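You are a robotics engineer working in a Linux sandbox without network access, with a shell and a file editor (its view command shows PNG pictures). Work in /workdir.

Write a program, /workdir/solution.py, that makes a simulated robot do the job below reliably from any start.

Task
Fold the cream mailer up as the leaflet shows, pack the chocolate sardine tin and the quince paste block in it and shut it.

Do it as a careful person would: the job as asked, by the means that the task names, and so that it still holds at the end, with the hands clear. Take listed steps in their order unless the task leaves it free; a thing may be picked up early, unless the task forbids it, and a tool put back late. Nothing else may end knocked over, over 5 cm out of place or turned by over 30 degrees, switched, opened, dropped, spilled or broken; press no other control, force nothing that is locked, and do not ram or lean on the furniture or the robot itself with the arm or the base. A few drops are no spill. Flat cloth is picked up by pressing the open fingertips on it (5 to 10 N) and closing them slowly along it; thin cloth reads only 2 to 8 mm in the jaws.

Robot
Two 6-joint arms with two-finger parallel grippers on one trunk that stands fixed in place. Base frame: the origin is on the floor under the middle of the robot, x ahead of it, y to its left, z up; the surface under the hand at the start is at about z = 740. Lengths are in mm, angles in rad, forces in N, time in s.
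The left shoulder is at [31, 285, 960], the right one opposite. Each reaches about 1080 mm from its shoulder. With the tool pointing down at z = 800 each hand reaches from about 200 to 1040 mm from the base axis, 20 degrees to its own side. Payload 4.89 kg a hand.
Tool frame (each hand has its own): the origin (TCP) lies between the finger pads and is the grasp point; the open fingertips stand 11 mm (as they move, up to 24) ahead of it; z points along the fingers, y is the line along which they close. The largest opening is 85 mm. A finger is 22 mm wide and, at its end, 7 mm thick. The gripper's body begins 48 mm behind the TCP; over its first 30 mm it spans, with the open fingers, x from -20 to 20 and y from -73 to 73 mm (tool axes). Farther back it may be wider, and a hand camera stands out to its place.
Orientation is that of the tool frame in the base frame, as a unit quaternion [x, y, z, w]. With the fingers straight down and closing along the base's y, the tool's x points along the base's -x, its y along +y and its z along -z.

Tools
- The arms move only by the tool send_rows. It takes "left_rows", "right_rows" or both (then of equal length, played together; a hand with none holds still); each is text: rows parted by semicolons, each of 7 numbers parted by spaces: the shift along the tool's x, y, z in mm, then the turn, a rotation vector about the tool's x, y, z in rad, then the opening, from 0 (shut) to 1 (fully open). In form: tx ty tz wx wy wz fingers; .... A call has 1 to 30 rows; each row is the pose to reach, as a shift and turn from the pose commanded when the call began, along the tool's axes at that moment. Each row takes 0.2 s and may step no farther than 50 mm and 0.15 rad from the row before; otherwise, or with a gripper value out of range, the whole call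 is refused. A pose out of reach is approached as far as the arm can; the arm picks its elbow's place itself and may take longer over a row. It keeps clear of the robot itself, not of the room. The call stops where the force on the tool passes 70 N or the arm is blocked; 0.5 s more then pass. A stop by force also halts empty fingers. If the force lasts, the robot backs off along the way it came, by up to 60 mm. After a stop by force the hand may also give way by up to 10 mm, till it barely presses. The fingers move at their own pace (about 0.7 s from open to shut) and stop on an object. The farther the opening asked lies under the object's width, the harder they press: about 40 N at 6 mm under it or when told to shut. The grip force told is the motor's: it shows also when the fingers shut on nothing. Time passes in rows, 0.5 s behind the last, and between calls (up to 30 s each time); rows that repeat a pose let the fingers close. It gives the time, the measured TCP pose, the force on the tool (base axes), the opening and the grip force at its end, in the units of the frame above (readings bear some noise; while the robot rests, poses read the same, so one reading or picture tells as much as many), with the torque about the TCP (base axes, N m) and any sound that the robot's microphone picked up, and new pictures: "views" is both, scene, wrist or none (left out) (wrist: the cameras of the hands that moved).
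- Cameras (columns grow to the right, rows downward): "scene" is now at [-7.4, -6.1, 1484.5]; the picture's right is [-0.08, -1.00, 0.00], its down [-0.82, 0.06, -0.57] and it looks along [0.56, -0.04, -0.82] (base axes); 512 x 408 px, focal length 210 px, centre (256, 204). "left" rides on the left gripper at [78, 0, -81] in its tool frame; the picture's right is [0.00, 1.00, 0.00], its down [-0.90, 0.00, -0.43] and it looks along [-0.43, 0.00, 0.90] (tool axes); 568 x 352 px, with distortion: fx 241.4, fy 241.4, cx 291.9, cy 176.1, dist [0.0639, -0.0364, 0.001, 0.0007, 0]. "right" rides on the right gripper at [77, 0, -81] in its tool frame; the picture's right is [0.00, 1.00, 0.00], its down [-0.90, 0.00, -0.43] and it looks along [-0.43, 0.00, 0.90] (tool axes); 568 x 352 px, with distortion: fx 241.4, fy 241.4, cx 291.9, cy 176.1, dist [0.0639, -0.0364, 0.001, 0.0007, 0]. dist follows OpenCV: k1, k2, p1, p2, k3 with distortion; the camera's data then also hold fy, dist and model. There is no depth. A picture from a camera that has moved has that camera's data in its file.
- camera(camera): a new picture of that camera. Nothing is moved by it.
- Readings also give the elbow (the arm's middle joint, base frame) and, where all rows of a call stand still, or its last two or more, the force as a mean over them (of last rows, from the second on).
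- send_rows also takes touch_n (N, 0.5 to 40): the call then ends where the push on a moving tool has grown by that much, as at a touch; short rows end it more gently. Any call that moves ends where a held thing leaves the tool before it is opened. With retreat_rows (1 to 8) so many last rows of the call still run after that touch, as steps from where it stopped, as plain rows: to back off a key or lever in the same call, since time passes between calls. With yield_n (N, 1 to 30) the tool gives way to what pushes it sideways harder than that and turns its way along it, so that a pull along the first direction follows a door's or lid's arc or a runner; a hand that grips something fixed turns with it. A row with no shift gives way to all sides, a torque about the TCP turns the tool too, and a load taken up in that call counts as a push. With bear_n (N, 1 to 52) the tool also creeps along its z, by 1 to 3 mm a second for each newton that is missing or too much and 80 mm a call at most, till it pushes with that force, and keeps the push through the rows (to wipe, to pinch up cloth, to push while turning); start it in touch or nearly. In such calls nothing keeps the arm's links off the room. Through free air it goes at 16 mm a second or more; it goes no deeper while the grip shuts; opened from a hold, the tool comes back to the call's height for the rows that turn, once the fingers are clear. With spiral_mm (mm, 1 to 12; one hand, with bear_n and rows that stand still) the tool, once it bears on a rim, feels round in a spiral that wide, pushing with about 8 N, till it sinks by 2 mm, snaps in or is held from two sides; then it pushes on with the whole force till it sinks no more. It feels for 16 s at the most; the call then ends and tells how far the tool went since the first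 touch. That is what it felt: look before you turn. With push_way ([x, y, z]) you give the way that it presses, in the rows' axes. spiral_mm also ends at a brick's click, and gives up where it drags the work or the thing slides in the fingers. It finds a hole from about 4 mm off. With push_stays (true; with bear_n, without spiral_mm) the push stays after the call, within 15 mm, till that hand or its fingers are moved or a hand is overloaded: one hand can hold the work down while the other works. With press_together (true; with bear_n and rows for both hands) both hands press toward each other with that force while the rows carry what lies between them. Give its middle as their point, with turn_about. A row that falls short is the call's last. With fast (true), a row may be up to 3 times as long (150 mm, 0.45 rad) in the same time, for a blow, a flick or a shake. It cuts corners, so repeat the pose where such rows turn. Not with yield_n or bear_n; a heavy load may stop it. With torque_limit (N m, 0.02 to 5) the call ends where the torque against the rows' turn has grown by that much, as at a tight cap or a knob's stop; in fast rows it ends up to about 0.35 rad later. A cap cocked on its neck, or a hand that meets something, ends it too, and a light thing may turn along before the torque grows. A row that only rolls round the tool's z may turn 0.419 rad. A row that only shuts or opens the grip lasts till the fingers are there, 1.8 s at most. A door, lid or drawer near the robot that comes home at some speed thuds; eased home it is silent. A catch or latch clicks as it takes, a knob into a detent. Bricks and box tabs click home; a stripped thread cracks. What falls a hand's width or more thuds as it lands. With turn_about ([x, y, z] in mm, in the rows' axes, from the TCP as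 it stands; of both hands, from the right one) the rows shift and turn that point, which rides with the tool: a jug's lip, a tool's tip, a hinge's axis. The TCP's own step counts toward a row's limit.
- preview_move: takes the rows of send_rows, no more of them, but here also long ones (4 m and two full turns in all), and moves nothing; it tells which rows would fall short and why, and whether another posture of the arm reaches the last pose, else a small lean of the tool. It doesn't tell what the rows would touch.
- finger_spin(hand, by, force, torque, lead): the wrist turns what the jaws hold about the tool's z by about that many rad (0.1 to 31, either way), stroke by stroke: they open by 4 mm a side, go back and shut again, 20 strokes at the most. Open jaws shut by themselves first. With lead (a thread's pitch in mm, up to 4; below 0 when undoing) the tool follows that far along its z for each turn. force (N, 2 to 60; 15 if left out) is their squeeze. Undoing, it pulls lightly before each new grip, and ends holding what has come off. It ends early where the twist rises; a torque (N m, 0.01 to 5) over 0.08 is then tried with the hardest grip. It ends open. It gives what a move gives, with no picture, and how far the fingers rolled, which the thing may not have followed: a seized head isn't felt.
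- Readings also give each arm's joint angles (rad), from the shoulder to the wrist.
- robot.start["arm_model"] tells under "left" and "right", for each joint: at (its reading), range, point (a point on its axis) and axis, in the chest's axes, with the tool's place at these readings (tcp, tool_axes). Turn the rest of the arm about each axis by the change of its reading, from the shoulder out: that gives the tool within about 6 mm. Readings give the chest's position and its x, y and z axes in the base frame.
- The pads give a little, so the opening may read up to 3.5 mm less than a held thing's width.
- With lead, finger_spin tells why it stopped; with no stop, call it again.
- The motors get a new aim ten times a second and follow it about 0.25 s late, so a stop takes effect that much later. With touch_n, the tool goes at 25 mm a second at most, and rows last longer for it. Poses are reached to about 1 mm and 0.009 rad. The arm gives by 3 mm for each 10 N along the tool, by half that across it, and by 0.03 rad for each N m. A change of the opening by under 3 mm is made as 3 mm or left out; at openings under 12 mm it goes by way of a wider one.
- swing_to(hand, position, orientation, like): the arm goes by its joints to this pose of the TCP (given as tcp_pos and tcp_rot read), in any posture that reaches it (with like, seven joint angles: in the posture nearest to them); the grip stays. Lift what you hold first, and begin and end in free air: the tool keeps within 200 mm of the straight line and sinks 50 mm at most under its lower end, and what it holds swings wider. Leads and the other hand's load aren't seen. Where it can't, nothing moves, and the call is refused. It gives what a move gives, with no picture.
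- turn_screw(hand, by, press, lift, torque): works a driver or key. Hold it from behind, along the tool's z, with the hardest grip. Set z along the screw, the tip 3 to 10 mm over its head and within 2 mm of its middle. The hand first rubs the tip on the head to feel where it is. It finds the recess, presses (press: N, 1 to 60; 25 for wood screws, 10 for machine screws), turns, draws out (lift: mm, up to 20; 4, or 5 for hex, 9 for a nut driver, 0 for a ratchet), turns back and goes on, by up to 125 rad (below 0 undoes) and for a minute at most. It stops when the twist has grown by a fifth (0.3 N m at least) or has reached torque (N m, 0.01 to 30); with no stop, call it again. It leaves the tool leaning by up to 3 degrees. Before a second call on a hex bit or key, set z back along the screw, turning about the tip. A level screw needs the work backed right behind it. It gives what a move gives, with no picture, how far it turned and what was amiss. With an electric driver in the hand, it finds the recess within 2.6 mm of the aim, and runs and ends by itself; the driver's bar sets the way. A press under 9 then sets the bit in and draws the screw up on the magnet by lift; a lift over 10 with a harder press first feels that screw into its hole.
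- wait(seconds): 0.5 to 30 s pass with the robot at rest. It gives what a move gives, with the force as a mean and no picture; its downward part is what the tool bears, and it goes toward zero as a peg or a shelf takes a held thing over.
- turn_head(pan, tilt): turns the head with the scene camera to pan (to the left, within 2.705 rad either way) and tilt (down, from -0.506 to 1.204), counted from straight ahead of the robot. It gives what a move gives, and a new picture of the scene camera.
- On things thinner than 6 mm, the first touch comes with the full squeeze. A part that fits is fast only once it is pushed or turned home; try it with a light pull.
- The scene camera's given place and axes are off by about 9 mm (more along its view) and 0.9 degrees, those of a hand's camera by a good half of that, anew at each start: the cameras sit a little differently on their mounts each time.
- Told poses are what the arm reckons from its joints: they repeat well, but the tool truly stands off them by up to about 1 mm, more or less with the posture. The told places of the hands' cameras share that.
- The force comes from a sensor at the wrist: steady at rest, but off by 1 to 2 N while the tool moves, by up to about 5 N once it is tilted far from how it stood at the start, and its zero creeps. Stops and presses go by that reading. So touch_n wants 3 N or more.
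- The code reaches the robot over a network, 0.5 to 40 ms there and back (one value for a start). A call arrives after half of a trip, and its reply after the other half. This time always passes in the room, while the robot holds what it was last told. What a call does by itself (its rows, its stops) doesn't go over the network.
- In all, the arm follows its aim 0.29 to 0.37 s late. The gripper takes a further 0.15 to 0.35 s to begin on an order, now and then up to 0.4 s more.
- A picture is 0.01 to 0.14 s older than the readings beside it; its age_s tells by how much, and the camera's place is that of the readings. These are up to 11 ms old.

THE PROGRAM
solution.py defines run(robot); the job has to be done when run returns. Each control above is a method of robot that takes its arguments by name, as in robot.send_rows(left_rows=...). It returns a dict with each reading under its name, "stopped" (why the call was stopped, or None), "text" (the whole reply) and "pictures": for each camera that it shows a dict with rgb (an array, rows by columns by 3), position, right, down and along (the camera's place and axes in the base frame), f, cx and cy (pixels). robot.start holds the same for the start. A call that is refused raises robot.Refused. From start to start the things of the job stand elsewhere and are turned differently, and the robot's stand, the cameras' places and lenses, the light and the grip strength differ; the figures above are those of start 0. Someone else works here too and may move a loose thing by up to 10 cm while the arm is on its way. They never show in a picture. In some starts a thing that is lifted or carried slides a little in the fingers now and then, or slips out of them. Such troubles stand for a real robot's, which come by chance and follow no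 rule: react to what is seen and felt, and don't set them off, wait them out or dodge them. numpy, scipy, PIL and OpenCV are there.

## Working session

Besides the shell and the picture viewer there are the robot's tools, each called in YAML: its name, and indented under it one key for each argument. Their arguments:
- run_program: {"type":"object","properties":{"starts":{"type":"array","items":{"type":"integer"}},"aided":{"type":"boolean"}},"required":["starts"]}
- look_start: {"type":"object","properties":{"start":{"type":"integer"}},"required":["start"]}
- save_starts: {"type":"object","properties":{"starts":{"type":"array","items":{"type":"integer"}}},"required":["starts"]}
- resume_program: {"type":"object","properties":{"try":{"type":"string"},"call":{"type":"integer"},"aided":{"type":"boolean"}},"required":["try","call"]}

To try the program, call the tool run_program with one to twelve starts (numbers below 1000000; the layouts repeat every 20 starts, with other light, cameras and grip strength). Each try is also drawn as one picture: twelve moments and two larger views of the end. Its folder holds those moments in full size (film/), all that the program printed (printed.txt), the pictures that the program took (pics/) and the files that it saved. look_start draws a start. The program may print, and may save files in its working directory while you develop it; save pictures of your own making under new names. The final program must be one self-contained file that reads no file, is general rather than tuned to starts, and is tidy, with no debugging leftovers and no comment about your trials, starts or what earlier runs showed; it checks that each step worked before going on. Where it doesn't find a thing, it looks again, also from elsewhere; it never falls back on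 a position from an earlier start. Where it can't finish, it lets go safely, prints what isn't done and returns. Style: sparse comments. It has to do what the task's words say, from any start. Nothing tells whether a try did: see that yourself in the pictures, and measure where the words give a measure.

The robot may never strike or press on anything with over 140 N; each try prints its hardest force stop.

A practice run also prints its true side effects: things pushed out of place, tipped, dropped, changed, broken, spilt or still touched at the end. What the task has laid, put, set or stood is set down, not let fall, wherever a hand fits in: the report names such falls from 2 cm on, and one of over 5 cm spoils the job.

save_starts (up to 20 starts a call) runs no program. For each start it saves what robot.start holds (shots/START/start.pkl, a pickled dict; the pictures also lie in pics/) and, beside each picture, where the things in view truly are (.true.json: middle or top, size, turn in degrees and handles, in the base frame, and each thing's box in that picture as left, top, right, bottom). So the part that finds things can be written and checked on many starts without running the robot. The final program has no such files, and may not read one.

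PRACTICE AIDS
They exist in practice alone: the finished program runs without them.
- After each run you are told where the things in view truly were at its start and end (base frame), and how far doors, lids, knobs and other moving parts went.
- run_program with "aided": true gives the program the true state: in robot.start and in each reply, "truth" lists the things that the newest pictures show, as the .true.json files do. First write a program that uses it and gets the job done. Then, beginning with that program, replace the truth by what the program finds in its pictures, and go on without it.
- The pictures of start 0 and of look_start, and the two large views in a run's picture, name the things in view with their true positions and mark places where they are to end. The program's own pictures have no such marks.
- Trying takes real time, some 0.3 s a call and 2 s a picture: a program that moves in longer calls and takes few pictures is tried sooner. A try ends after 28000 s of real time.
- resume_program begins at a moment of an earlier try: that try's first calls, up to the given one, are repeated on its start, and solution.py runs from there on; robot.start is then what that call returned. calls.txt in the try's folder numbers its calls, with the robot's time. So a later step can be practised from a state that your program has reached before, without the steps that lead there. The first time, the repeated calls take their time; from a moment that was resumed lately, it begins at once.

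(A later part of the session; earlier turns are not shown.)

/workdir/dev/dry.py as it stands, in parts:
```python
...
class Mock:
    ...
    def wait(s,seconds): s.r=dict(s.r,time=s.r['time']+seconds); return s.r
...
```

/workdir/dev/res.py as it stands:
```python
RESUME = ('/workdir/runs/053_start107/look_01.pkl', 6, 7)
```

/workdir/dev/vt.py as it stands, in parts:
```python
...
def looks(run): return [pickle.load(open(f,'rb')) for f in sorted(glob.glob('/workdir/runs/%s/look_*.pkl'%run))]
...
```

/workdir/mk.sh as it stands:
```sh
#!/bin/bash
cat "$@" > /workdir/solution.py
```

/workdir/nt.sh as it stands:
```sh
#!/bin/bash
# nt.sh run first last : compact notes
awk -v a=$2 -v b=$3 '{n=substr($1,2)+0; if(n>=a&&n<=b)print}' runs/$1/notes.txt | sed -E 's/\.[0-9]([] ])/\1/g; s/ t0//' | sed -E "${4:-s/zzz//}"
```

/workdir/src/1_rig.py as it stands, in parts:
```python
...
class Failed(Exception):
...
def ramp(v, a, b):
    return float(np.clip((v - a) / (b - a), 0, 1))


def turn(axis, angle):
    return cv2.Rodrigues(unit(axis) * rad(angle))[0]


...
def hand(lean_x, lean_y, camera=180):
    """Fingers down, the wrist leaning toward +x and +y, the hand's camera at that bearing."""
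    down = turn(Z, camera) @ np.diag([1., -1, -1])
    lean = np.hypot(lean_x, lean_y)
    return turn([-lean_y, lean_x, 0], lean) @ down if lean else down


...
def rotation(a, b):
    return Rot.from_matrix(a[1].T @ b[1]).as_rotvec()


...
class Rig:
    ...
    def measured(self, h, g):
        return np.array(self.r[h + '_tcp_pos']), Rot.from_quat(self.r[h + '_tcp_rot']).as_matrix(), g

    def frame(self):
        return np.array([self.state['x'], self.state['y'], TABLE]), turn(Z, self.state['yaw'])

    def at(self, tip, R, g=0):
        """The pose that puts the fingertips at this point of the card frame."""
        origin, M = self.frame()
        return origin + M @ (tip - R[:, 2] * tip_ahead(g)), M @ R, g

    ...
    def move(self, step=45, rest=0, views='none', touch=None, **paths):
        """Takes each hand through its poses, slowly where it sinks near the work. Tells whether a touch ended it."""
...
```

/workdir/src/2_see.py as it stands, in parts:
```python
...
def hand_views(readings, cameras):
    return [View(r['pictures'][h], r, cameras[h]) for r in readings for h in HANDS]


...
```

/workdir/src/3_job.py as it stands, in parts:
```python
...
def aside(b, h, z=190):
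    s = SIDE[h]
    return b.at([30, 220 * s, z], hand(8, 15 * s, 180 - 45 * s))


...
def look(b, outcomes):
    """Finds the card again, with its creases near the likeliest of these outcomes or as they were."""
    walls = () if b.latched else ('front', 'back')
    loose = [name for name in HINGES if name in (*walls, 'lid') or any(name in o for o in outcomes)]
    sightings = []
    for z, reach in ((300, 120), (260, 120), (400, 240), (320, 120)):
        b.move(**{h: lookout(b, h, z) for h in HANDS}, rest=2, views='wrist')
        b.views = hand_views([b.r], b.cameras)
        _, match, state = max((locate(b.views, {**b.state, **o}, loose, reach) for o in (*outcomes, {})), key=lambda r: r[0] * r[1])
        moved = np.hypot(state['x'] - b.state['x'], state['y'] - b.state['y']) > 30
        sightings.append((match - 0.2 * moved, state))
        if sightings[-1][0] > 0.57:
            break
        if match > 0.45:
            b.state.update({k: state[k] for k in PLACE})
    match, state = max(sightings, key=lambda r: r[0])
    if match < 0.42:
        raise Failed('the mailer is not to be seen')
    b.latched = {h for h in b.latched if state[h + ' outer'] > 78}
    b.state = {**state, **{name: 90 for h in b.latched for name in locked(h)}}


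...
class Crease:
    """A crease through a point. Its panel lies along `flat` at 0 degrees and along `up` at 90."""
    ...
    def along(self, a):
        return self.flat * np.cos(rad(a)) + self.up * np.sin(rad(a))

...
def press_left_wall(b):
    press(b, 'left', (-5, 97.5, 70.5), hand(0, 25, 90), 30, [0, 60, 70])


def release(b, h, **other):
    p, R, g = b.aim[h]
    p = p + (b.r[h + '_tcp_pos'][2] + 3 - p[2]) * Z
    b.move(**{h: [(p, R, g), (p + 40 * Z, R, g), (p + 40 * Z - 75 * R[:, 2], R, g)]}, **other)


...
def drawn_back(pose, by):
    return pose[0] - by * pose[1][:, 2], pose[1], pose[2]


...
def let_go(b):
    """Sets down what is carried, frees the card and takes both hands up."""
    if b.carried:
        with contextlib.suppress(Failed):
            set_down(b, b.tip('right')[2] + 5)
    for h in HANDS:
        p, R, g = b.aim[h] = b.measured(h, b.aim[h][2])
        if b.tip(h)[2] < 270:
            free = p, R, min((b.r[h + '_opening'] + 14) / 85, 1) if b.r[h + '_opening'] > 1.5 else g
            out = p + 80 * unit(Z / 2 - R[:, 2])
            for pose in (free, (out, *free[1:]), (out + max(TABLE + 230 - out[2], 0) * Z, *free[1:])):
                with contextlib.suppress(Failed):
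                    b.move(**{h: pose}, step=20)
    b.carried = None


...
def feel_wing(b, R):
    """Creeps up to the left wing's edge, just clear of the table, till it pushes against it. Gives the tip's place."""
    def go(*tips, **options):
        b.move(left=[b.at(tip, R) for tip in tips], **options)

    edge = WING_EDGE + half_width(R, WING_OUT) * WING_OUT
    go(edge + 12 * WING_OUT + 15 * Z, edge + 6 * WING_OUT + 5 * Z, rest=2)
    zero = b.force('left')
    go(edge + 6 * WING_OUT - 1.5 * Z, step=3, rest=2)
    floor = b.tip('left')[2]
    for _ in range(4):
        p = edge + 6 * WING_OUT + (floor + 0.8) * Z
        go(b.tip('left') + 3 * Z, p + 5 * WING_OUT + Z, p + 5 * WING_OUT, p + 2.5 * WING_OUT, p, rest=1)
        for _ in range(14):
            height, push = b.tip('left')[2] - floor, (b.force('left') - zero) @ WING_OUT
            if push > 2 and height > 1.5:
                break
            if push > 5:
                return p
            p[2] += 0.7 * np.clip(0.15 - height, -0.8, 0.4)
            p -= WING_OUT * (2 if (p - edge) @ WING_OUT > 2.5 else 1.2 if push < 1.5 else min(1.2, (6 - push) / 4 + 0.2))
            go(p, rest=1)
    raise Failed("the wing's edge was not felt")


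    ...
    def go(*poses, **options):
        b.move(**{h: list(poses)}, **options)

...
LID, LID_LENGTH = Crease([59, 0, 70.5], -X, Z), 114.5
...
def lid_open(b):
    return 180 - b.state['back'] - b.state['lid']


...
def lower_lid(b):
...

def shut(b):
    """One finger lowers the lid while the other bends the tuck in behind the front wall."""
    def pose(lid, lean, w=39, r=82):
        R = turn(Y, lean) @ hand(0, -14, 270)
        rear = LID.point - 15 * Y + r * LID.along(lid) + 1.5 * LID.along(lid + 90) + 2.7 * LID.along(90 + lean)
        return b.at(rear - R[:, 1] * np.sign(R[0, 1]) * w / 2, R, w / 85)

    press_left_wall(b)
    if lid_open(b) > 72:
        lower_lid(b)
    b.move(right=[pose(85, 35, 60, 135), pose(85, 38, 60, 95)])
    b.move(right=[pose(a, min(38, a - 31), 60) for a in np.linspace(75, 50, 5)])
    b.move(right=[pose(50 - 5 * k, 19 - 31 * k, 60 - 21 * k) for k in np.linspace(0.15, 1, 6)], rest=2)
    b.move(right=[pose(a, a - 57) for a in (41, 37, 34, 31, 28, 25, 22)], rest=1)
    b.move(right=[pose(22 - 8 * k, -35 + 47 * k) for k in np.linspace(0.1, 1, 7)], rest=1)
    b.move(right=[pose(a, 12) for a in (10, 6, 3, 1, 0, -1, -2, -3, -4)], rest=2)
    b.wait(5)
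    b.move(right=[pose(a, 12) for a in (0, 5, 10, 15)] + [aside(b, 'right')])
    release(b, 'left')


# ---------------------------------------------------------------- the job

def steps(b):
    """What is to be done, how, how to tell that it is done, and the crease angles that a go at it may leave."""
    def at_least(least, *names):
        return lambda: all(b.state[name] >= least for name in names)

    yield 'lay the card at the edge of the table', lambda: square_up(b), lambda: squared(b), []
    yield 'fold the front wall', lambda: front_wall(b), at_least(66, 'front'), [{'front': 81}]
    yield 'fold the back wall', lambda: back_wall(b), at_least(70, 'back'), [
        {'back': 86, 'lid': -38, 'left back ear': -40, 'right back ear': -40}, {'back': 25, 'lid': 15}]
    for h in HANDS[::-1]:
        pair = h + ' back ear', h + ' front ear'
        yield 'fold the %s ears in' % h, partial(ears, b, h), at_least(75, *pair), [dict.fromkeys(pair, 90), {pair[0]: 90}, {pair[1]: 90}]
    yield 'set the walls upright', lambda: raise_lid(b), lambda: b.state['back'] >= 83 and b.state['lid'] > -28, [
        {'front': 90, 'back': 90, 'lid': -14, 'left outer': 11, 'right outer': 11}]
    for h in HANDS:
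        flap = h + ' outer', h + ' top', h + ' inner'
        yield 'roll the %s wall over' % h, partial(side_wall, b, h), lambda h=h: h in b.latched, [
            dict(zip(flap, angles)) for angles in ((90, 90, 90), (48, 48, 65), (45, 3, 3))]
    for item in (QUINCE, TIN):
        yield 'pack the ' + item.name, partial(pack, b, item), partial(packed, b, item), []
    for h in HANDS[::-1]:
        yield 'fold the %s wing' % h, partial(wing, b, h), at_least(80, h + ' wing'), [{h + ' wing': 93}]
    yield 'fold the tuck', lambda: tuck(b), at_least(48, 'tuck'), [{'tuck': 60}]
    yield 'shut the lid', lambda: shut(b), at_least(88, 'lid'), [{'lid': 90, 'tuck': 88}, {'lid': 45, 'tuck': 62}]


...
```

```bash
cd /workdir; cat > /tmp/tk.py <<'E'
import glob,numpy as np
for f in sorted(glob.glob('/workdir/src/*.py')): exec(open(f).read())
def plan(lid,lean,w=39,r=82,dx=0,dz=0):
    R = turn(Y, lean) @ hand(0, -14, 270)
    rear = LID.point - 15 * Y + r * LID.along(lid) + 1.5 * LID.along(lid + 90) + 2.7 * LID.along(90 + lean)
    c=R[:,1]*np.sign(R[0,1]); front=rear-c*w; up=-R[:,2]
    o=np.array([dx,0,dz]); rear=rear+o; front=front+o
    # true lid: lowest finger edges on it
    edges=[rear+s*11*R[:,0]+k*c for s in(1,-1) for k in (0,6.5)]
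    L=min(np.degrees(np.arctan2(p[2]-70.5,59-p[0])-np.arcsin(1.5/np.hypot(p[2]-70.5,59-p[0]))) for p in edges)
    H=LID.point+114.5*LID.along(L)
    pts=[front+s*11*R[:,0]+h*up for s in(1,-1) for h in (0,10,20,37)]
    ts=[]
    for p in pts:
        d=p-H; a=d@LID.along(L); n=-d@LID.along(L+90); rr=np.hypot(a,n)
        if n>0: ts.append(np.degrees(np.arctan2(n,a)+np.arcsin(min(1,1.5/rr))))
    t=max(ts) if ts else np.nan
    d=front+11*R[:,0]*np.sign(-R[2,0])-H
    tip=H+62.5*LID.along(L-t)
    return L,t,np.hypot(d[0],d[2]),tip[0],tip[2]
if __name__=='__main__':
  for dx in (0,-2,2):
    print('dx',dx)
    for a in (45,41,37,34,31,28,22):
        print(a,' '.join('%.1f'%v for v in plan(a,a-57,dx=dx)))
E
python3 /tmp/tk.py; for r in 200 201 202 203; do grep "shut:113[78]" runs/058_start$r/notes.txt | cut -c1-130|head -2; done;  grep "shut:11" runs/051_start112/notes.txt | cut -c1-130
```

```text
dx 0
45 45.0 112.4 33.2 -46.0 93.8
41 41.0 112.4 33.2 -47.4 86.4
37 37.0 112.4 33.2 -48.2 79.0
34 34.0 112.4 33.2 -48.5 73.3
31 31.0 112.4 33.2 -48.5 67.7
28 28.0 112.4 33.2 -48.2 62.1
22 22.0 112.4 33.2 -46.7 50.9
dx -2
45 44.0 109.4 32.2 -49.3 93.3
41 40.1 109.3 32.2 -50.8 85.9
37 36.2 109.2 32.2 -51.7 78.3
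34 33.2 109.2 32.3 -52.0 72.7
31 30.3 109.1 32.3 -52.0 67.0
28 27.4 109.1 32.3 -51.7 61.3
22 21.5 109.0 32.3 -50.3 50.0
dx 2
45 46.0 115.2 34.2 -42.7 94.5
41 41.9 115.3 34.2 -44.1 87.2
37 37.9 115.4 34.2 -44.9 79.8
34 34.8 115.4 34.2 -45.2 74.2
31 31.7 115.5 34.2 -45.2 68.6
28 28.7 115.5 34.2 -44.9 63.1
22 22.6 115.6 34.1 -43.4 52.0
#218 567s shut:1137 R[-18.3 -14.8 129.8] w39 F[-3 1 2] M[1.2 0.2 -0.0] t0 lid=48 tuck=105 li=86 rt=94 ri=85
#219 569s shut:1138 R[-35.1 -14.8 94.9] w39 F[-2 -0 2] M[1.2 0.2 -0.0] t0 lid=70 tuck=105 li=86 rt=94 ri=85
#219 555s shut:1137 R[-18.5 -15.3 129.7] w39 F[-2 0 2] M[2.9 0.0 -0.1] t0 lid=48 tuck=102 li=86 rt=94 ri=85
#220 558s shut:1138 R[-33.9 -14.3 107.2] w45 F[-0 -1 28] M[2.9 0.0 -0.1] t0 lid=57 tuck=104 li=86 rt=94 ri=85
#220 570s shut:1137 R[-18.2 -15.4 128.7] w40 F[-1 -1 2] M[1.6 -0.1 -0.1] t0 lid=50 tuck=105 li=86
#221 572s shut:1138 R[-34.6 -15.5 93.9] w39 F[1 1 0] M[1.6 -0.1 -0.1] t0 lid=71 tuck=105 li=86
#272 658s shut:1137 R[-18.2 -15.5 128.9] w40 F[-2 1 3] M[2.4 0.5 -0.1] t0 lid=49 tuck=103 li=86
#273 661s shut:1138 R[-33.2 -14.8 106.3] w46 F[5 3 29] M[2.4 0.5 -0.1] t0 lid=57 tuck=108 li=86
#205 543s shut:1120 R[30.4 -14.8 185.7] w60 F[3 0 0] M[1.5 0.6 -0.1] t0 lid=32 rt=81 ri=98
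#206 546s shut:1121 R[-19.2 -15.4 146.6] w60 F[1 0 1] M[1.5 0.8 -0.1] t0 lid=38 rt=81 ri=98
#207 548s shut:1122 R[-17.7 -15.3 128.5] w40 F[-4 -1 2] M[1.4 0.8 -0.2] t0 lid=48 tuck=106 rt=81 ri=98
#208 550s shut:1123 R[-34.9 -15.2 93.9] w40 F[-5 -1 2] M[1.4 0.8 -0.2] t0 lid=70 tuck=105 rt=81 ri=98
#209 553s shut:1124 R[-38.2 -15.3 98.1] w40 F[0 -0 0] M[1.6 0.7 -0.4] t0 lid=75 tuck=101 rt=81 ri=98
#210 556s shut:1125 R[-39.7 -15.1 74.6] w40 F[1 1 7] M[1.6 0.7 -0.4] t0 lid=92 tuck=88 rt=81 ri=98
#211 561s shut:1126  M[1.6 0.7 -0.4] t0 lid=92 tuck=88 rt=81 ri=98
#212 565s shut:1127 R[31.6 -220.1 190.1] w0 F[1 -0 -0] M[1.7 0.8 -0.3] t0 lid=92 tuck=88 rt=81 ri=98
```

```bash
cd /workdir
python3 - <<'E'
p='/workdir/src/3_job.py'; s=open(p).read()
a=s.index("def shut(b):"); e=s.index("# ---------------------------------------------------------------- the job")
s=s[:a]+'''def lift_lid(b):
    """Takes a lid that hangs too low for its tuck to go in up again."""
    def pose(a, shift=0):
        crease = Crease(LID.point - 62 * Y + LID_LENGTH * LID.along(a), LID.along(a), LID.along(a - 90))
        under = crease.along(b.state['tuck'] + 90)
        return b.at(crease.point + 38 * crease.along(b.state['tuck']) + abs(under) @ [13, 0, 29] * under + shift, hand(0, -45, 270))

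    low = lid_open(b) - 5
    b.move(right=[pose(low, [0, -70, 60]), pose(low, -45 * Y), pose(low)])
    b.move(right=[pose(a) for a in np.linspace(low, 115, 14)], rest=10)
    b.move(right=[pose(a) for a in np.linspace(115, 55, 8)] + [pose(55, [0, -70, 20])])


def cupping(b, lid, lean, w):
    """The rear fingertip on the lid at this angle, the other w ahead of it."""
    R = turn(Y, lean) @ hand(0, -14, 270)
    rear = LID.point - 15 * Y + 82 * LID.along(lid) + 1.5 * LID.along(lid + 90) + 2.7 * LID.along(90 + lean)
    return b.at(rear - R[:, 1] * np.sign(R[0, 1]) * w / 2, R, w / 85)


def tuck_in(b):
    """One finger lowers the lid while the other bends the tuck in behind the front wall."""
    pose = partial(cupping, b)
    b.move(right=[drawn_back(pose(85, 38, 60), 30), pose(85, 38, 60)])
    b.move(right=[pose(a, min(38, a - 31), 60) for a in np.linspace(75, 50, 5)])
    b.move(right=[pose(50 - 5 * k, 19 - 31 * k, 60 - 21 * k) for k in np.linspace(0.15, 1, 6)])
    for w in (35, 31, 27):
        b.move(right=pose(45, -12, w), rest=3)
        if not b.move(right=[pose(a, a - 57, w) for a in (41, 37, 34, 31, 28, 25, 22)], touch=12):
            b.move(right=[pose(22 - 8 * k, -35 + 47 * k, w) for k in np.linspace(0.1, 1, 7)], rest=1)
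            return
    raise Failed('the tuck does not go in')


def shut(b):
    press_left_wall(b)
    if 30 < lid_open(b) < 48:
        lift_lid(b)
    else:
        if lid_open(b) > 72:
            lower_lid(b)
        if lid_open(b) > 30:
            tuck_in(b)
        else:
            b.move(right=[drawn_back(cupping(b, 30, 12, 35), 50), cupping(b, 30, 12, 35)])
        b.move(right=[cupping(b, a, 12, 35) for a in (10, 6, 3, 1, 0, -1, -2, -3, -4)], rest=2)
        b.wait(5)
        b.move(right=[cupping(b, a, 12, 35) for a in (0, 5, 10, 15)] + [aside(b, 'right')])
    release(b, 'left')


'''+s[e:]
s=s.replace("[{'lid': 90, 'tuck': 88}, {'lid': 45, 'tuck': 62}]","[{'lid': 90, 'tuck': 88}, {'lid': 45, 'tuck': 56}, {'lid': 10, 'tuck': 56}]")
open(p,'w').write(s)
E
cat > /tmp/c.py <<'E'
import glob,numpy as np
for f in sorted(glob.glob('/workdir/src/*.py')): exec(open(f).read())
for lean,r in((35,135),(38,95)):
    R = turn(Y, lean) @ hand(0, -14, 270); print(LID.point+r*LID.along(85), R[:,2])
print(LID.point+82*LID.along(85))
E
python3 /tmp/c.py; python3 dev/dry.py 13 14 | cut -c1-160
```

```text
[ 47.23397473   0.         204.98628424] [-0.55653876  0.2419219  -0.79481973]
[ 50.72020444   0.         165.13849632] [-0.5973737   0.2419219  -0.76460347]
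[ 51.85322909   0.         152.18796524]
== 13 shut the lid 41 s
  card press:91 ((np.float64(11.244877292621048), 'outL/pad'), 'L', array([-5., 98., 82.]))
  card press:94 ((np.float64(-4.160706827727267), 'outL/pad'), 'L', array([-5., 98., 65.]))
  card release:112 ((np.float64(-4.456666396853739), 'outL/pad'), 'L', array([-5., 98., 64.]))
total 436 s
```

```bash
cd /workdir; echo "RESUME = ('/workdir/runs/058_start204/look_15.pkl', 13, None)" > dev/res.py; ./mk.sh src/*.py dev/res.py dev/hook.py; sed -i 's/^        vars(b).update(d\[.rig.\])/&/' dev/hook.py; echo ok
```

```text
ok
```

resume_program:
  try: "058_start204"
  call: 225
  aided: true

```text
start 204: the program ran to its end; ended at 661 s after 27 calls; force stops 0; side effects: none; picture: runs/059_start204/film.png
truly, at the start (base frame, mm): cream mailer middle [367.0, 135.0, 741.0], turned -96.0 degrees; chocolate sardine tin middle [404.0, -269.0, 758.0], turned -128.0 degrees; cream mailer inside top [371.0, 135.0, 743.0], turned -96.0 degrees; quince paste block middle [326.0, -217.0, 758.0], turned -121.0 degrees; cream mailer left lid wing middle [562.0, 224.0, 741.0], turned to 0.0 degrees (shut 90.0, open 0.0); cream mailer lid middle [551.0, 117.0, 741.0], turned to -0.0 degrees (shut 90.0, open 0.0); cream mailer tuck flap middle [639.0, 109.0, 741.0], turned to -0.0 degrees (shut 90.0, open 0.0); leaflet middle [802.0, 117.0, 873.0], turned -90.0 degrees; cream mailer left back ear middle [470.0, 242.0, 741.0], turned to 0.0 degrees (shut 90.0, open 0.0); cream mailer back wall middle [460.0, 126.0, 741.0], turned to -0.0 degrees (shut 90.0, open 0.0); cream mailer right lid wing middle [541.0, 10.0, 741.0], turned to 0.0 degrees (shut 90.0, open 0.0); cream mailer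 right back ear middle [447.0, 10.0, 741.0], turned to 0.0 degrees (shut 90.0, open 0.0); cream mailer left outer wall middle [379.0, 262.0, 741.0], turned to -0.0 degrees (shut 90.0, open 0.0); cream mailer left wall top middle [383.0, 300.0, 741.0], turned to 0.0 degrees (shut 90.0, open 0.0); cream mailer left inner wall middle [386.0, 337.0, 741.0], turned to 0.0 degrees (shut 90.0, open 0.0); order board middle [365.0, -243.0, 744.0], turned -124.0 degrees
truly, at the end (base frame, mm): cream mailer right wall top middle [343.0, 63.0, 810.0], turned to 94.3 degrees (shut 90.0, open 0.0); cream mailer left wall top middle [339.0, 243.0, 810.0], turned to 93.7 degrees (shut 90.0, open 0.0); cream mailer right lid wing middle [344.0, 72.0, 782.0], turned to 91.6 degrees (shut 90.0, open 0.0); cream mailer left lid wing middle [341.0, 233.0, 783.0], turned to 93.6 degrees (shut 90.0, open 0.0); cream mailer right outer wall middle [343.0, 59.0, 776.0], turned to 89.6 degrees (shut 90.0, open 0.0); cream mailer left outer wall middle [339.0, 246.0, 776.0], turned to 89.6 degrees (shut 90.0, open 0.0); cream mailer right inner wall middle [343.0, 67.0, 776.0], turned to 85.1 degrees (shut 90.0, open 0.0); cream mailer lid middle [342.0, 153.0, 808.0], turned to 91.5 degrees (shut 90.0, open 0.0); cream mailer left inner wall middle [339.0, 239.0, 776.0], turned to 85.7 degrees (shut 90.0, open 0.0); cream mailer front wall middle [282.0, 152.0, 776.0], turned to 89.6 degrees (shut 90.0, open 0.0); cream mailer tuck flap middle [285.0, 152.0, 775.0], turned to 88.1 degrees (shut 90.0, open 0.0); cream mailer back wall middle [400.0, 154.0, 776.0], turned to 90.8 degrees (shut 90.0, open 0.0); order board middle [365.0, -243.0, 744.0], turned -124.0 degrees
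truly, parts that move: cream mailer left lid wing turns from 90 (shut) to 0 (open) degrees: 0 at the start, 0 to 161 on the way, 93.6 at the end; cream mailer lid turns from 90 (shut) to 0 (open) degrees: -0 at the start, -68.8 to 91.5 on the way, 91.5 at the end; cream mailer tuck flap turns from 90 (shut) to 0 (open) degrees: -0 at the start, -0.6 to 114 on the way, 88.1 at the end; cream mailer left back ear turns from 90 (shut) to 0 (open) degrees: 0 at the start, -72.2 to 151.7 on the way, 89.5 at the end; cream mailer back wall turns from 90 (shut) to 0 (open) degrees: -0 at the start, -0 to 159.4 on the way, 90.8 at the end; cream mailer right lid wing turns from 90 (shut) to 0 (open) degrees: 0 at the start, 0 to 157.8 on the way, 91.6 at the end; cream mailer right back ear turns from 90 (shut) to 0 (open) degrees: 0 at the start, -72.2 to 154.5 on the way, 89.5 at the end; cream mailer left outer wall turns from 90 (shut) to 0 (open) degrees: -0 at the start, -0 to 90.4 on the way, 89.6 at the end
L1 #234 612s shut-lid m[0.57 0.63] lid=-3 err[-1.3 -0.3 0.1]
L2 #252 661s shut-lid m[0.60] lid=91 tuck=77 err[-0.0 -0.7 0.3]tuck-11
real 1394
```

```bash
cd /workdir; ./nt.sh 059_start204 226 270 's/ (li|rt|ri|lt)=[0-9]+//g' | cut -c1-170; ./nt.sh 058_start203 44 63 | cut -c1-130
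```

```text
#226 589s press:610 L[-4 97 82] w0 F[-0 1 0] M[0 0 -0] rbe=0
#227 591s press:613 L[-4 97 69] w0 F[-4 -0 15] M[0 0 -0] rbe=0
#228 592s press:617 L[-4 97 69] w0 F[-8 1 33] M[0 0 -0] rbe=0
#229 595s lift_lid:1133 R[-62 -62 83] w0 F[0 -0 -0] M[0 0 -0] rbe=0
#230 600s lift_lid:1134 R[67 -62 193] w0 F[-0 -0 -1] M[1 0 -0] lid=-18 tuck=43 rbe=0
#231 603s lift_lid:1135 R[-45 -131 153] w0 F[1 0 -0] M[1 0 -0] lid=-2 tuck=43 rbe=0
#232 604s release:631 L[-5 128 178] w0 F[-1 1 1] M[1 0 -0] lid=-2
#233 606s look:570 L[-9 140 299] w85 F[-1 -0 1] R[-8 -139 298] w85 F[0 -1 0] M[1 0 -0] lid=-2
#234 612s look:570 L[-9 140 259] w85 F[-0 0 1] R[-9 -139 258] w85 F[1 0 0] M[1 0 -0] lid=-2
#235 617s press:610 L[-5 97 82] w0 F[-1 1 1] M[1 0 -0]
#236 619s press:613 L[-4 97 69] w0 F[-5 1 16] M[1 0 -0]
#237 620s press:617 L[-4 97 68] w0 F[-10 1 32] M[1 0 -0]
#238 623s lower_lid:1119 R[124 -20 131] w0 F[1 0 0] M[1 0 -0]
#239 627s lower_lid:1120 R[-18 -20 116] w0 F[2 -0 1] M[1 0 -0] lid=63
#240 631s lower_lid:1121  M[1 0 -0] lid=63
#241 633s lower_lid:1122 R[42 -19 238] w0 F[-0 -0 -0] M[1 0 -0] lid=28
#242 635s tuck_in:1148 R[31 -14 171] w60 F[1 -0 0] M[1 0 -0] lid=28
#243 637s tuck_in:1149 R[-20 -15 146] w60 F[1 -0 0] M[1 0 -0] lid=39 tuck=59
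#244 640s tuck_in:1150 R[-19 -14 128] w39 F[-2 0 2] M[1 0 -0] lid=49 tuck=103
#245 641s tuck_in:1152 R[-17 -14 128] w36 F[-3 0 3] M[1 0 -0] lid=49 tuck=107
#246 644s tuck_in:1153 R[-34 -14 94] w36 F[-3 1 2] M[1 0 -0] lid=71 tuck=107
#247 646s tuck_in:1154 R[-37 -15 97] w36 F[1 -1 0] M[1 0 -0] lid=76 tuck=101
#248 649s shut:1170 R[-39 -14 74] w36 F[2 0 8] M[1 0 -0] lid=92 tuck=88
#249 654s shut:1171  M[1 0 -0] lid=92 tuck=88
#250 657s shut:1172 R[28 -219 188] w0 F[0 -0 -0] M[1 0 -0] lid=92 tuck=88
#251 659s release:631 L[-5 128 178] w0 F[0 0 0] M[1 0 -0] lid=92 tuck=88
#252 661s look:570 L[-9 140 299] w85 F[-0 0 1] R[-9 -139 298] w85 F[1 0 0] M[1 0 -0] lid=92 tuck=88
#44 96s feel_wing:784 L[234 101 1] w0 F[3 1 4] M[-0 0 -0] 
#45 97s feel_wing:784 L[234 101 1] w0 F[4 2 7] M[-0 0 -0] 
#46 98s feel_wing:784 L[234 101 1] w0 F[4 2 7] M[-0 0 -0] 
#47 99s feel_wing:784 L[233 100 2] w0 F[4 3 9] M[-0 0 -0] 
#48 101s feel_wing:775 L[241 103 0] w0 F[0 0 0] M[-0 0 -0] 
#49 102s feel_wing:784 L[239 103 0] w0 F[0 -0 0] M[-0 0 -0] 
#50 103s feel_wing:784 L[236 101 1] w0 F[0 -0 -0] M[-0 0 -0] 
#51 104s feel_wing:784 L[236 101 0] w0 F[1 -0 -0] M[-0 0 -0] 
#52 105s feel_wing:784 L[235 101 0] w0 F[2 0 0] M[-0 0 -0] 
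#53 106s feel_wing:784 L[235 101 0] w0 F[5 0 0] M[-0 0 -0] 
#54 107s feel_wing:784 L[233 100 2] w0 F[2 1 4] M[-0 0 -0] 
#55 109s feel_wing:775 L[241 103 0] w0 F[1 0 0] M[-0 0 -0] 
#56 110s feel_wing:784 L[240 103 1] w0 F[0 -0 0] M[-0 0 -0] 
#57 111s feel_wing:784 L[237 102 0] w0 F[1 0 1] M[-0 0 -0] 
#58 112s feel_wing:784 L[236 102 0] w0 F[-0 -0 0] M[-0 0 -0] 
#59 113s feel_wing:784 L[235 101 1] w0 F[1 0 3] M[-0 0 -0] 
#60 114s feel_wing:784 L[234 101 1] w0 F[2 2 4] M[-0 0 -0] 
#61 115s feel_wing:784 L[234 101 1] w0 F[3 1 5] M[-0 0 -0] 
#62 116s feel_wing:784 L[233 100 2] w0 F[4 2 7] M[-0 0 -0] 
#63 117s let_go:677 L[233 100 2] w0 F[4 2 7] M[-0 0 -0] 
```

```bash
cd /workdir
python3 - <<'E'
p='/workdir/src/3_job.py'; s=open(p).read()
s=s.replace("for w in (35, 31, 27):","for w in (32, 28, 24):").replace("-35 + 47 * k, w) for k","-35 + 47 * k, w + (40 - w) * ramp(k, 0, 0.4)) for k")
s=s.replace("cupping(b, 30, 12, 35)","cupping(b, 30, 12, 40)").replace("cupping(b, a, 12, 35)","cupping(b, a, 12, 40)")
open(p,'w').write(s)
E
for r in runs/058_start20? runs/051_*; do echo $r $(grep -c "feel_wing:7.5" $r/notes.txt); done | tr '\n' ';'; echo; grep "feel_wing" runs/058_start203/notes.txt | sed -E 's/^#([0-9]+) [0-9]+s feel_wing:([0-9]+) L\[([0-9.]+) [0-9.]+ ([-0-9.]+)\] w0 F\[([-0-9]+) [-0-9]+ ([-0-9]+)\].*/\2:\3,\4,\5,\6/; s/^784://; s/^2//' | tr '\n' ' '; echo; grep "feel_wing" runs/058_start205/notes.txt | sed -E 's/^#([0-9]+) [0-9]+s feel_wing:([0-9]+) L\[([0-9.]+) [0-9.]+ ([-0-9.]+)\] w0 F\[([-0-9]+) [-0-9]+ ([-0-9]+)\].*/\2:\3,\4,\5,\6/; s/^784://; s/^2//' | tr '\n' ' '
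```

```text
runs/058_start200 1;runs/058_start201 1;runs/058_start202 1;runs/058_start203 5;runs/058_start204 1;runs/058_start205 1;runs/051_start107 1;runs/051_start112 1;runs/051_start115 1;runs/051_start26 1;
769:240.9,5.4,0,0 771:240.8,0.5,-0,3 775:241.1,1.7,0,0 38.7,1.1,0,0 36.9,0.6,0,-0 35.8,1.2,1,0 35.7,1.1,1,2 34.4,1.9,2,5 34.2,2.1,3,6 775:240.3,1.8,0,-0 39.2,1.2,0,0 36.6,0.4,0,0 35.9,0.8,0,0 35.1,1.4,1,4 34.7,1.4,3,4 34.1,1.8,4,7 34.1,1.9,4,7 33.6,2.0,4,9 775:241.0,0.8,0,0 39.5,0.8,0,0 36.8,1.0,0,-0 36.4,0.4,1,-0 35.7,0.8,2,0 35.6,0.5,5,0 33.8,2.7,2,4 775:241.1,0.6,1,0 40.0,1.3,0,0 37.4,0.2,1,1 36.1,0.9,-0,0 35.5,1.2,1,3 34.6,1.3,2,4 34.4,1.8,3,5 33.7,2.4,4,7 769:239.8,2.8,0,0 771:240.4,-0.0,-2,10 775:241.3,-0.1,3,6 39.0,0.2,2,4 37.4,0.1,3,4 35.9,0.1,2,4 35.8,0.1,4,4 35.4,0.1,6,4 
769:240.5,5.7,-1,0 771:241.2,-0.7,-1,3 775:241.3,0.8,-1,-0 39.7,0.1,0,-0 37.5,-0.4,-0,1 36.3,-0.3,1,2 35.3,-0.5,2,2 35.0,-0.5,4,2 34.9,-0.5,3,2 34.9,-0.5,4,2 34.6,-0.0,7,1 
```

```bash
cd /workdir; ./nt.sh 058_start203 139 177 's/ M\[[^]]*\]//; s/roll_over://; s/ front=[0-9]+//' | grep -v "unpinch\|look\|pinch" | cut -c1-100 | awk 'NR<=16 || /click/ || /press/' ; for r in runs/058_start20?; do grep "roll_over" $r/notes.txt | grep -o "w4[89] F.*[lr]t=[0-9]* [lr]i=[0-9]* f[0-9.]* b[0-9.]*" | grep -o "[lr]t=.*" | awk '{printf "%s; ", $0}'; echo; done | cut -c1-250
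```

```text
#140 350s take_front:658 R[-60 -25 19] w3 F[-1 1 12]
#141 353s 927 L[-0 222 12] w0 F[0 -3 -1] f87 b90.5
#142 357s 929 L[-0 124 79] w62 F[1 -2 -0] lo=88 lt=6 li=5 f87 b90.5
#143 361s 931 L[-1 69 64] w65 F[1 0 2] lo=90 lt=68 li=12 f87 b90.5
#144 364s 938 L[-0 73 34] w50 F[-0 -1 1] lo=90 lt=98 li=35 f87 b90 | stopped in row 8 (left hand): t
#145 365s 938 L[0 70 32] w50 F[1 -0 2] R[-60 -25 30] w3 F[-1 0 -3] t2 lfe=90 lo=89 lt=98 li=41 f85 b
#146 366s 939 L[0 80 25] w47 F[0 4 4] t2 lo=90 lt=97 li=58 f85 b90.5
#147 368s 941 L[0 82 22] w44 F[1 4 4] t3 lfe=91 lo=90 lt=68 li=93 f84 b90.4
#148 370s 941 L[0 85 21] w42 F[1 5 3] t3 lfe=90 lo=90 lt=57 li=105 f84 b90.4
#149 372s 941 L[0 86 20] w36 F[2 5 3] t3 lfe=90 lo=90 lt=50 li=117 f84 b90.4
#150 373s 941 L[0 89 20] w34 F[2 6 1] t2 lfe=90 lo=90 lt=60 li=109 f84 b90.4
#151 375s 941 L[0 91 19] w28 F[2 6 1] t2 lfe=90 lo=90 lt=60 li=114 f85 b90.4
#152 377s 941 L[1 93 17] w24 F[1 6 2] t3 lfe=90 lo=90 lt=64 li=114 f84 b90.2
#153 378s 941 L[0 93 17] w29 F[1 2 2] t5 lfe=91 lo=90 lt=69 li=105 f82 b89.9
#154 380s 943 L[1 93 17] w18 F[1 4 7] t5 lfe=90 lo=90 lt=64 li=116 f82 b89.9
#155 381s 943 L[1 93 19] w20 F[-0 7 10] t5 lfe=90 lo=90 lt=67 li=113 f82 b89.9
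#165 407s press_home:952 L[0 86 104] w0 F[1 -1 0] lfe=90 lt=74 li=105
#166 409s press:610 L[0 86 84] w0 F[1 -1 1] lfe=90 lt=74 li=105
#167 411s press:613 L[0 85 72] w0 F[-3 -0 12] lfe=90 lt=81 li=98 | heard: click, click
#168 412s press:617 L[0 85 70] w0 F[-6 -1 24] lfe=90 lt=95 li=85
#169 413s press_home:954 L[-0 86 115] w0 F[1 -0 0] lfe=90 lt=95 li=85
#170 414s press_home:952 L[-0 86 105] w0 F[1 -1 0] lfe=90 lt=95 li=85
#171 416s press:610 L[-0 86 83] w0 F[1 -0 1] lfe=90 lt=95 li=85
#172 417s press:613 L[0 86 71] w0 F[-1 0 10] lfe=90 lt=95 li=85
#173 419s press:617 L[0 85 70] w0 F[-6 1 27] lfe=90 lt=95 li=86
#174 420s press_home:954 L[0 85 115] w0 F[0 -1 0] lfe=90 lt=94 li=86
lt=99 li=33 f87.3 b90.6; rt=99 ri=32 f89.3 b90.6; rt=99 ri=49 f89.3 b90.6; 
lt=99 li=33 f87.2 b88.7; lt=99 li=33 f87.3 b88.7; rt=99 ri=48 f89.3 b88.8; rt=99 ri=48 f89.3 b88.8; 

rt=99 ri=34 f89.2 b89.9; rt=99 ri=34 f89.2 b89.9; rt=99 ri=50 f89.2 b89.9; 
rt=99 ri=33 f89.1 b88.5; rt=99 ri=34 f89.1 b88.5; rt=99 ri=49 f89.1 b88.5; 
rt=99 ri=32 f88.9 b89.6; rt=100 ri=32 f88.9 b89.6; rt=99 ri=50 f88.9 b89.6; 
```

```bash
cd /workdir; sed -i 's/^            go(p, rest=1)\n    raise Failed("the wing/X/' src/3_job.py; python3 - <<'E'
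p='/workdir/src/3_job.py'; s=open(p).read()
s=s.replace("            go(p, rest=1)\n    raise Failed(\"the wing","            go(p, rest=1)\n        floor -= 0.3\n    raise Failed(\"the wing")
open(p,'w').write(s)
E
awk '{n=substr($1,2)+0; if((n>=136&&n<=146&&$1~/^#/)||$1=="L8"||$1=="L9")print}' runs/058_start203/notes.txt | cut -c1-260; grep -h "take_front" runs/058_start20[0145]/notes.txt | cut -c1-100 | awk 'NR%3==0'
```

```text
#136 337s unpinch:643 R[-59.1 -25.5 20.2] w34 F[0 -0 -0] M[0.3 1.1 0.3] t0 back=92 lid=-14 lo=14 ro=13
#137 338s unpinch:644 R[-58.0 -54.8 94.5] w34 F[1 0 -1] M[0.4 1.1 0.3] t0 back=92 lid=-14 lo=14 ro=13
#138 340s look:570 L[-9.2 141.4 299.9] w85 F[0 -1 0] R[-8.2 -137.8 284.6] w85 F[1 -1 -0] M[0.3 1.1 0.3] t0 back=92 lid=-14 lo=14 ro=13
L8 #138 340s set-walls-upright m[0.72] back=93 lid=-16 lo=15 ro=15 err[-0.3 -0.3 0.1]
#139 348s pinch:636 L[30.2 220.9 189.2] w0 F[2 -1 0] R[-64.4 -25.1 18.9] w3 F[0 1 -0] M[-2.5 0.3 0.2] t0 
#140 350s take_front:658 R[-60.6 -25.4 19.0] w3 F[-1 1 12] M[-1.3 0.3 0.0] t0 front=88
#141 353s roll_over:927 L[-0.3 222.9 12.2] w0 F[0 -3 -1] M[-1.1 0.3 0.0] t0 front=88 f87.8 b90.5
#142 357s roll_over:929 L[-0.9 124.0 79.3] w62 F[1 -2 -0] M[-0.7 0.3 0.0] t0 front=88 lo=88 lt=6 li=5 f87.8 b90.5
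#143 361s roll_over:931 L[-1.0 69.5 64.4] w65 F[1 0 2] M[-0.5 -0.3 -0.2] t0 front=88 lo=90 lt=68 li=12 f87.7 b90.5
#144 364s roll_over:938 L[-0.8 73.4 34.3] w50 F[-0 -1 1] M[-0.7 -0.7 0.0] t0 front=88 lo=90 lt=98 li=35 f87.7 b90.5 | stopped in row 8 (left hand): the held thing left the tool; the commanded pose is now the 
#145 365s roll_over:938 L[0.1 70.6 32.9] w50 F[1 -0 2] R[-60.6 -25.4 30.0] w3 F[-1 0 -3] M[-1.3 0.1 0.0] t2 front=86 lfe=90 lo=89 lt=98 li=41 f85.9 b90.5
#146 366s roll_over:939 L[0.8 80.6 25.4] w47 F[0 4 4] M[-1.3 -1.5 -0.6] t2 front=86 lo=90 lt=97 li=58 f85.9 b90.5
L9 #162 392s roll-left-wall m[0.73] lo=89 lt=88 li=92 err[0.4 -0.7 0.3]lfe+5 lt+14 li-13
#101 290s take_front:658 R[-60.1 -24.6 35.9] w3 F[-2 -0 12] M[0.5 0.3 -0.1] t0 front=87
#99 284s take_front:658 R[-60.4 -24.8 35.6] w3 F[-1 -2 12] M[-0.2 0.8 -0.1] t0 front=87
#97 285s take_front:658 R[-60.4 -25.4 35.7] w3 F[-2 -4 12] M[-0.2 0.3 0.1] t0 front=88
#102 285s take_front:658 R[-60.2 -24.7 35.3] w3 F[-3 -3 12] M[0.7 -1.0 0.0] t0 front=88
```

```bash
cd /workdir; grep "look:" runs/058_start203/notes.txt | cut -c1-100 | head -9; ./nt.sh 058_start203 121 135 's/ M\[[^]]*\]//' | cut -c1-200; grep -h "look:" runs/058_start20[01245]/notes.txt | sed -E 's/.*L\[([^]]*)\].*R\[([^]]*)\].*/\1 \2/' | awk '{d=sqrt(($1+10)^2+($2-140)^2+($3-300)^2); e=sqrt(($4+10)^2+($5+140)^2+($6-300)^2); if(d>4||e>4) print}'
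```

```text
#11 32s look:570 L[-9.7 139.9 299.9] w85 F[0 -1 -0] R[-9.4 -139.7 299.8] w85 F[0 -0 -0] M[0.0 -0.5 0
#26 65s look:570 L[-9.8 139.6 300.0] w85 F[0 -0 -0] R[-9.7 -139.7 300.2] w85 F[-0 -0 -0] M[1.1 0.7 -
#69 130s look:570 L[-9.4 141.5 299.2] w85 F[0 -1 -0] R[-8.3 -137.1 285.0] w85 F[0 0 -1] M[-1.6 -0.2 
#91 190s look:570 L[-8.9 141.5 298.7] w85 F[1 -1 0] R[-8.8 -137.2 284.6] w85 F[0 -1 -0] M[-0.4 0.2 -
#106 240s look:570 L[-9.1 142.1 298.7] w85 F[1 -1 0] R[-7.2 -137.4 285.4] w85 F[1 -0 -0] M[0.5 -0.0 
#122 292s look:570 L[-9.1 141.6 300.0] w85 F[0 -1 0] R[-8.7 -137.7 284.2] w85 F[1 -0 0] M[0.4 -0.0 -
#138 340s look:570 L[-9.2 141.4 299.9] w85 F[0 -1 0] R[-8.2 -137.8 284.6] w85 F[1 -1 -0] M[0.3 1.1 0
#162 392s look:570 L[-10.5 140.2 299.4] w85 F[0 -1 0] R[-10.5 -139.9 300.3] w85 F[-0 -0 0] M[-1.6 0.
#177 426s look:570 L[-10.0 140.0 300.1] w85 F[0 -1 0] R[-9.8 -140.1 300.0] w85 F[0 0 1] M[0.3 0.7 -0
#121 290s unpinch:644 R[-58 -55 94] w34 F[1 -0 0] front=82 back=73 lfe=94 lbe=88
#122 292s look:570 L[-9 141 300] w85 F[0 -1 0] R[-8 -137 284] w85 F[1 -0 0] front=82 back=73 lfe=94 lbe=88
#123 304s pinch:636 L[71 211 398] w0 F[0 -1 0] R[-64 -25 18] w3 F[0 -0 -0] 
#124 305s take_front:658 R[-58 -25 19] w3 F[-2 -1 12] front=90
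#125 306s break_sides:879 R[-58 -25 19] w3 F[1 0 0] front=90
#126 310s break_sides:883 R[-58 24 96] w3 F[1 -1 1] t40 front=90 lo=36
#127 313s break_sides:884 R[-58 -25 19] w3 F[1 0 0] front=90 lo=14
#128 316s break_sides:883 R[-58 -62 64] w3 F[-1 -0 1] t39 front=90 lo=14 ro=34
#129 319s break_sides:884 R[-59 -25 19] w3 F[-0 0 2] front=90 lo=14 ro=13
#130 320s break_sides:885 R[-58 -25 19] w3 F[-2 -1 15] front=91 lo=14 ro=13
#131 324s raise_lid:896 L[127 125 70] w0 F[3 -2 -2] front=91 lo=14 ro=13
#132 327s raise_lid:897 L[55 126 136] w0 F[4 -2 -2] t1 front=92 back=92 lid=-1 lwing=10 lo=14 ro=13
#133 330s raise_lid:898  t1 front=92 back=92 lid=-1 lwing=10 lo=14 ro=13
#134 332s raise_lid:899 L[124 125 89] w0 F[2 -2 -1] front=91 back=92 lid=-14 lo=14 ro=13
#135 335s raise_lid:900 L[30 221 189] w0 F[2 -1 -0] front=91 back=92 lid=-14 lo=14 ro=13
```

```bash
cd /workdir; python3 - <<'E'
p='/workdir/src/3_job.py'; s=open(p).read()
s=s.replace("        p, R, g = b.aim[h] = b.measured(h, b.aim[h][2])\n","        p, R, g = b.measured(h, b.aim[h][2])\n")
s=s.replace("        b.views = hand_views([b.r], b.cameras)\n        _, match","        b.take_stock()\n        b.views = hand_views([b.r], b.cameras)\n        _, match")
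open(p,'w').write(s)
p='/workdir/src/1_rig.py'; s=open(p).read()
s=s.replace("    def frame(self):","""    def take_stock(self):
        \"\"\"In free air a hand stands where it was sent, so its reading mends an aim that has gone astray.\"\"\"
        for h, aim in self.aim.items():
            now = self.measured(h, aim[2])
            if np.linalg.norm(now[0] - aim[0]) > 2.5 or np.linalg.norm(rotation(aim, now)) > 0.025:
                self.aim[h] = now

    def frame(self):""")
open(p,'w').write(s)
E
./nt.sh 058_start201 241 250 's/ (li|rt|ri|lt)=[0-9]+//g' | cut -c1-220; grep -h "look:" runs/058_start20[01245]/notes.txt | sed -E 's/.*L\[([^]]*)\].*R\[([^]]*)\].*/\1 \2/' | awk '{d=sqrt(($1+10)^2+($2-140)^2+($3-300)^2); e=sqrt(($4+10)^2+($5+140)^2+($6-300)^2); if(d>1.8||e>1.8) printf "%.1f/%.1f ", d,e}'
```

```text
#241 614s press:610 L[-5 97 82] w0 F[1 0 1] M[0 0 -0]
#242 615s press:613 L[-4 97 69] w0 F[-2 -0 16] M[0 0 -0]
#243 616s press:617 L[-4 97 69] w0 F[-5 -1 30] M[0 0 -0]
#244 618s shut:1135 R[30 -14 185] w60 F[-1 -1 -1] M[0 0 -0]
#245 620s shut:1136 R[-19 -15 146] w60 F[-0 -1 0] M[0 0 -0]
#246 622s shut:1137 R[-19 -14 129] w40 F[-5 -0 4] M[0 0 -0] back=86 lid=62 tuck=84
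#247 624s shut:1138 R[-34 -15 99] w39 F[-1 -2 2] M[6 0 1] lid=78 tuck=71 | stopped in row 8 (left hand): the force on the tool passed its limit at 70 N (the readings
#248 625s let_go:677 L[-3 97 69] w0 F[1 1 2] M[6 0 1] lid=78 tuck=71
#249 626s let_go:677 L[-4 121 145] w0 F[1 -0 1] M[6 0 1] lid=78 tuck=70
#250 628s let_go:677 L[-4 121 208] w0 F[1 -0 1] M[6 0 1] lid=78 tuck=70
0.6/2.2 0.5/1.8 0.8/2.3 0.7/2.3 0.4/2.4 0.3/2.3 0.5/2.4 0.7/1.9 
```

```bash
cd /workdir; ./mk.sh src/*.py dev/hook.py; python3 dev/dry.py 2>&1 | grep -v "  card\|^==" | cut -c1-200
```

```text
  hands 19 back_wall:299
  hands 30 roll_over:422
total 436 s
```

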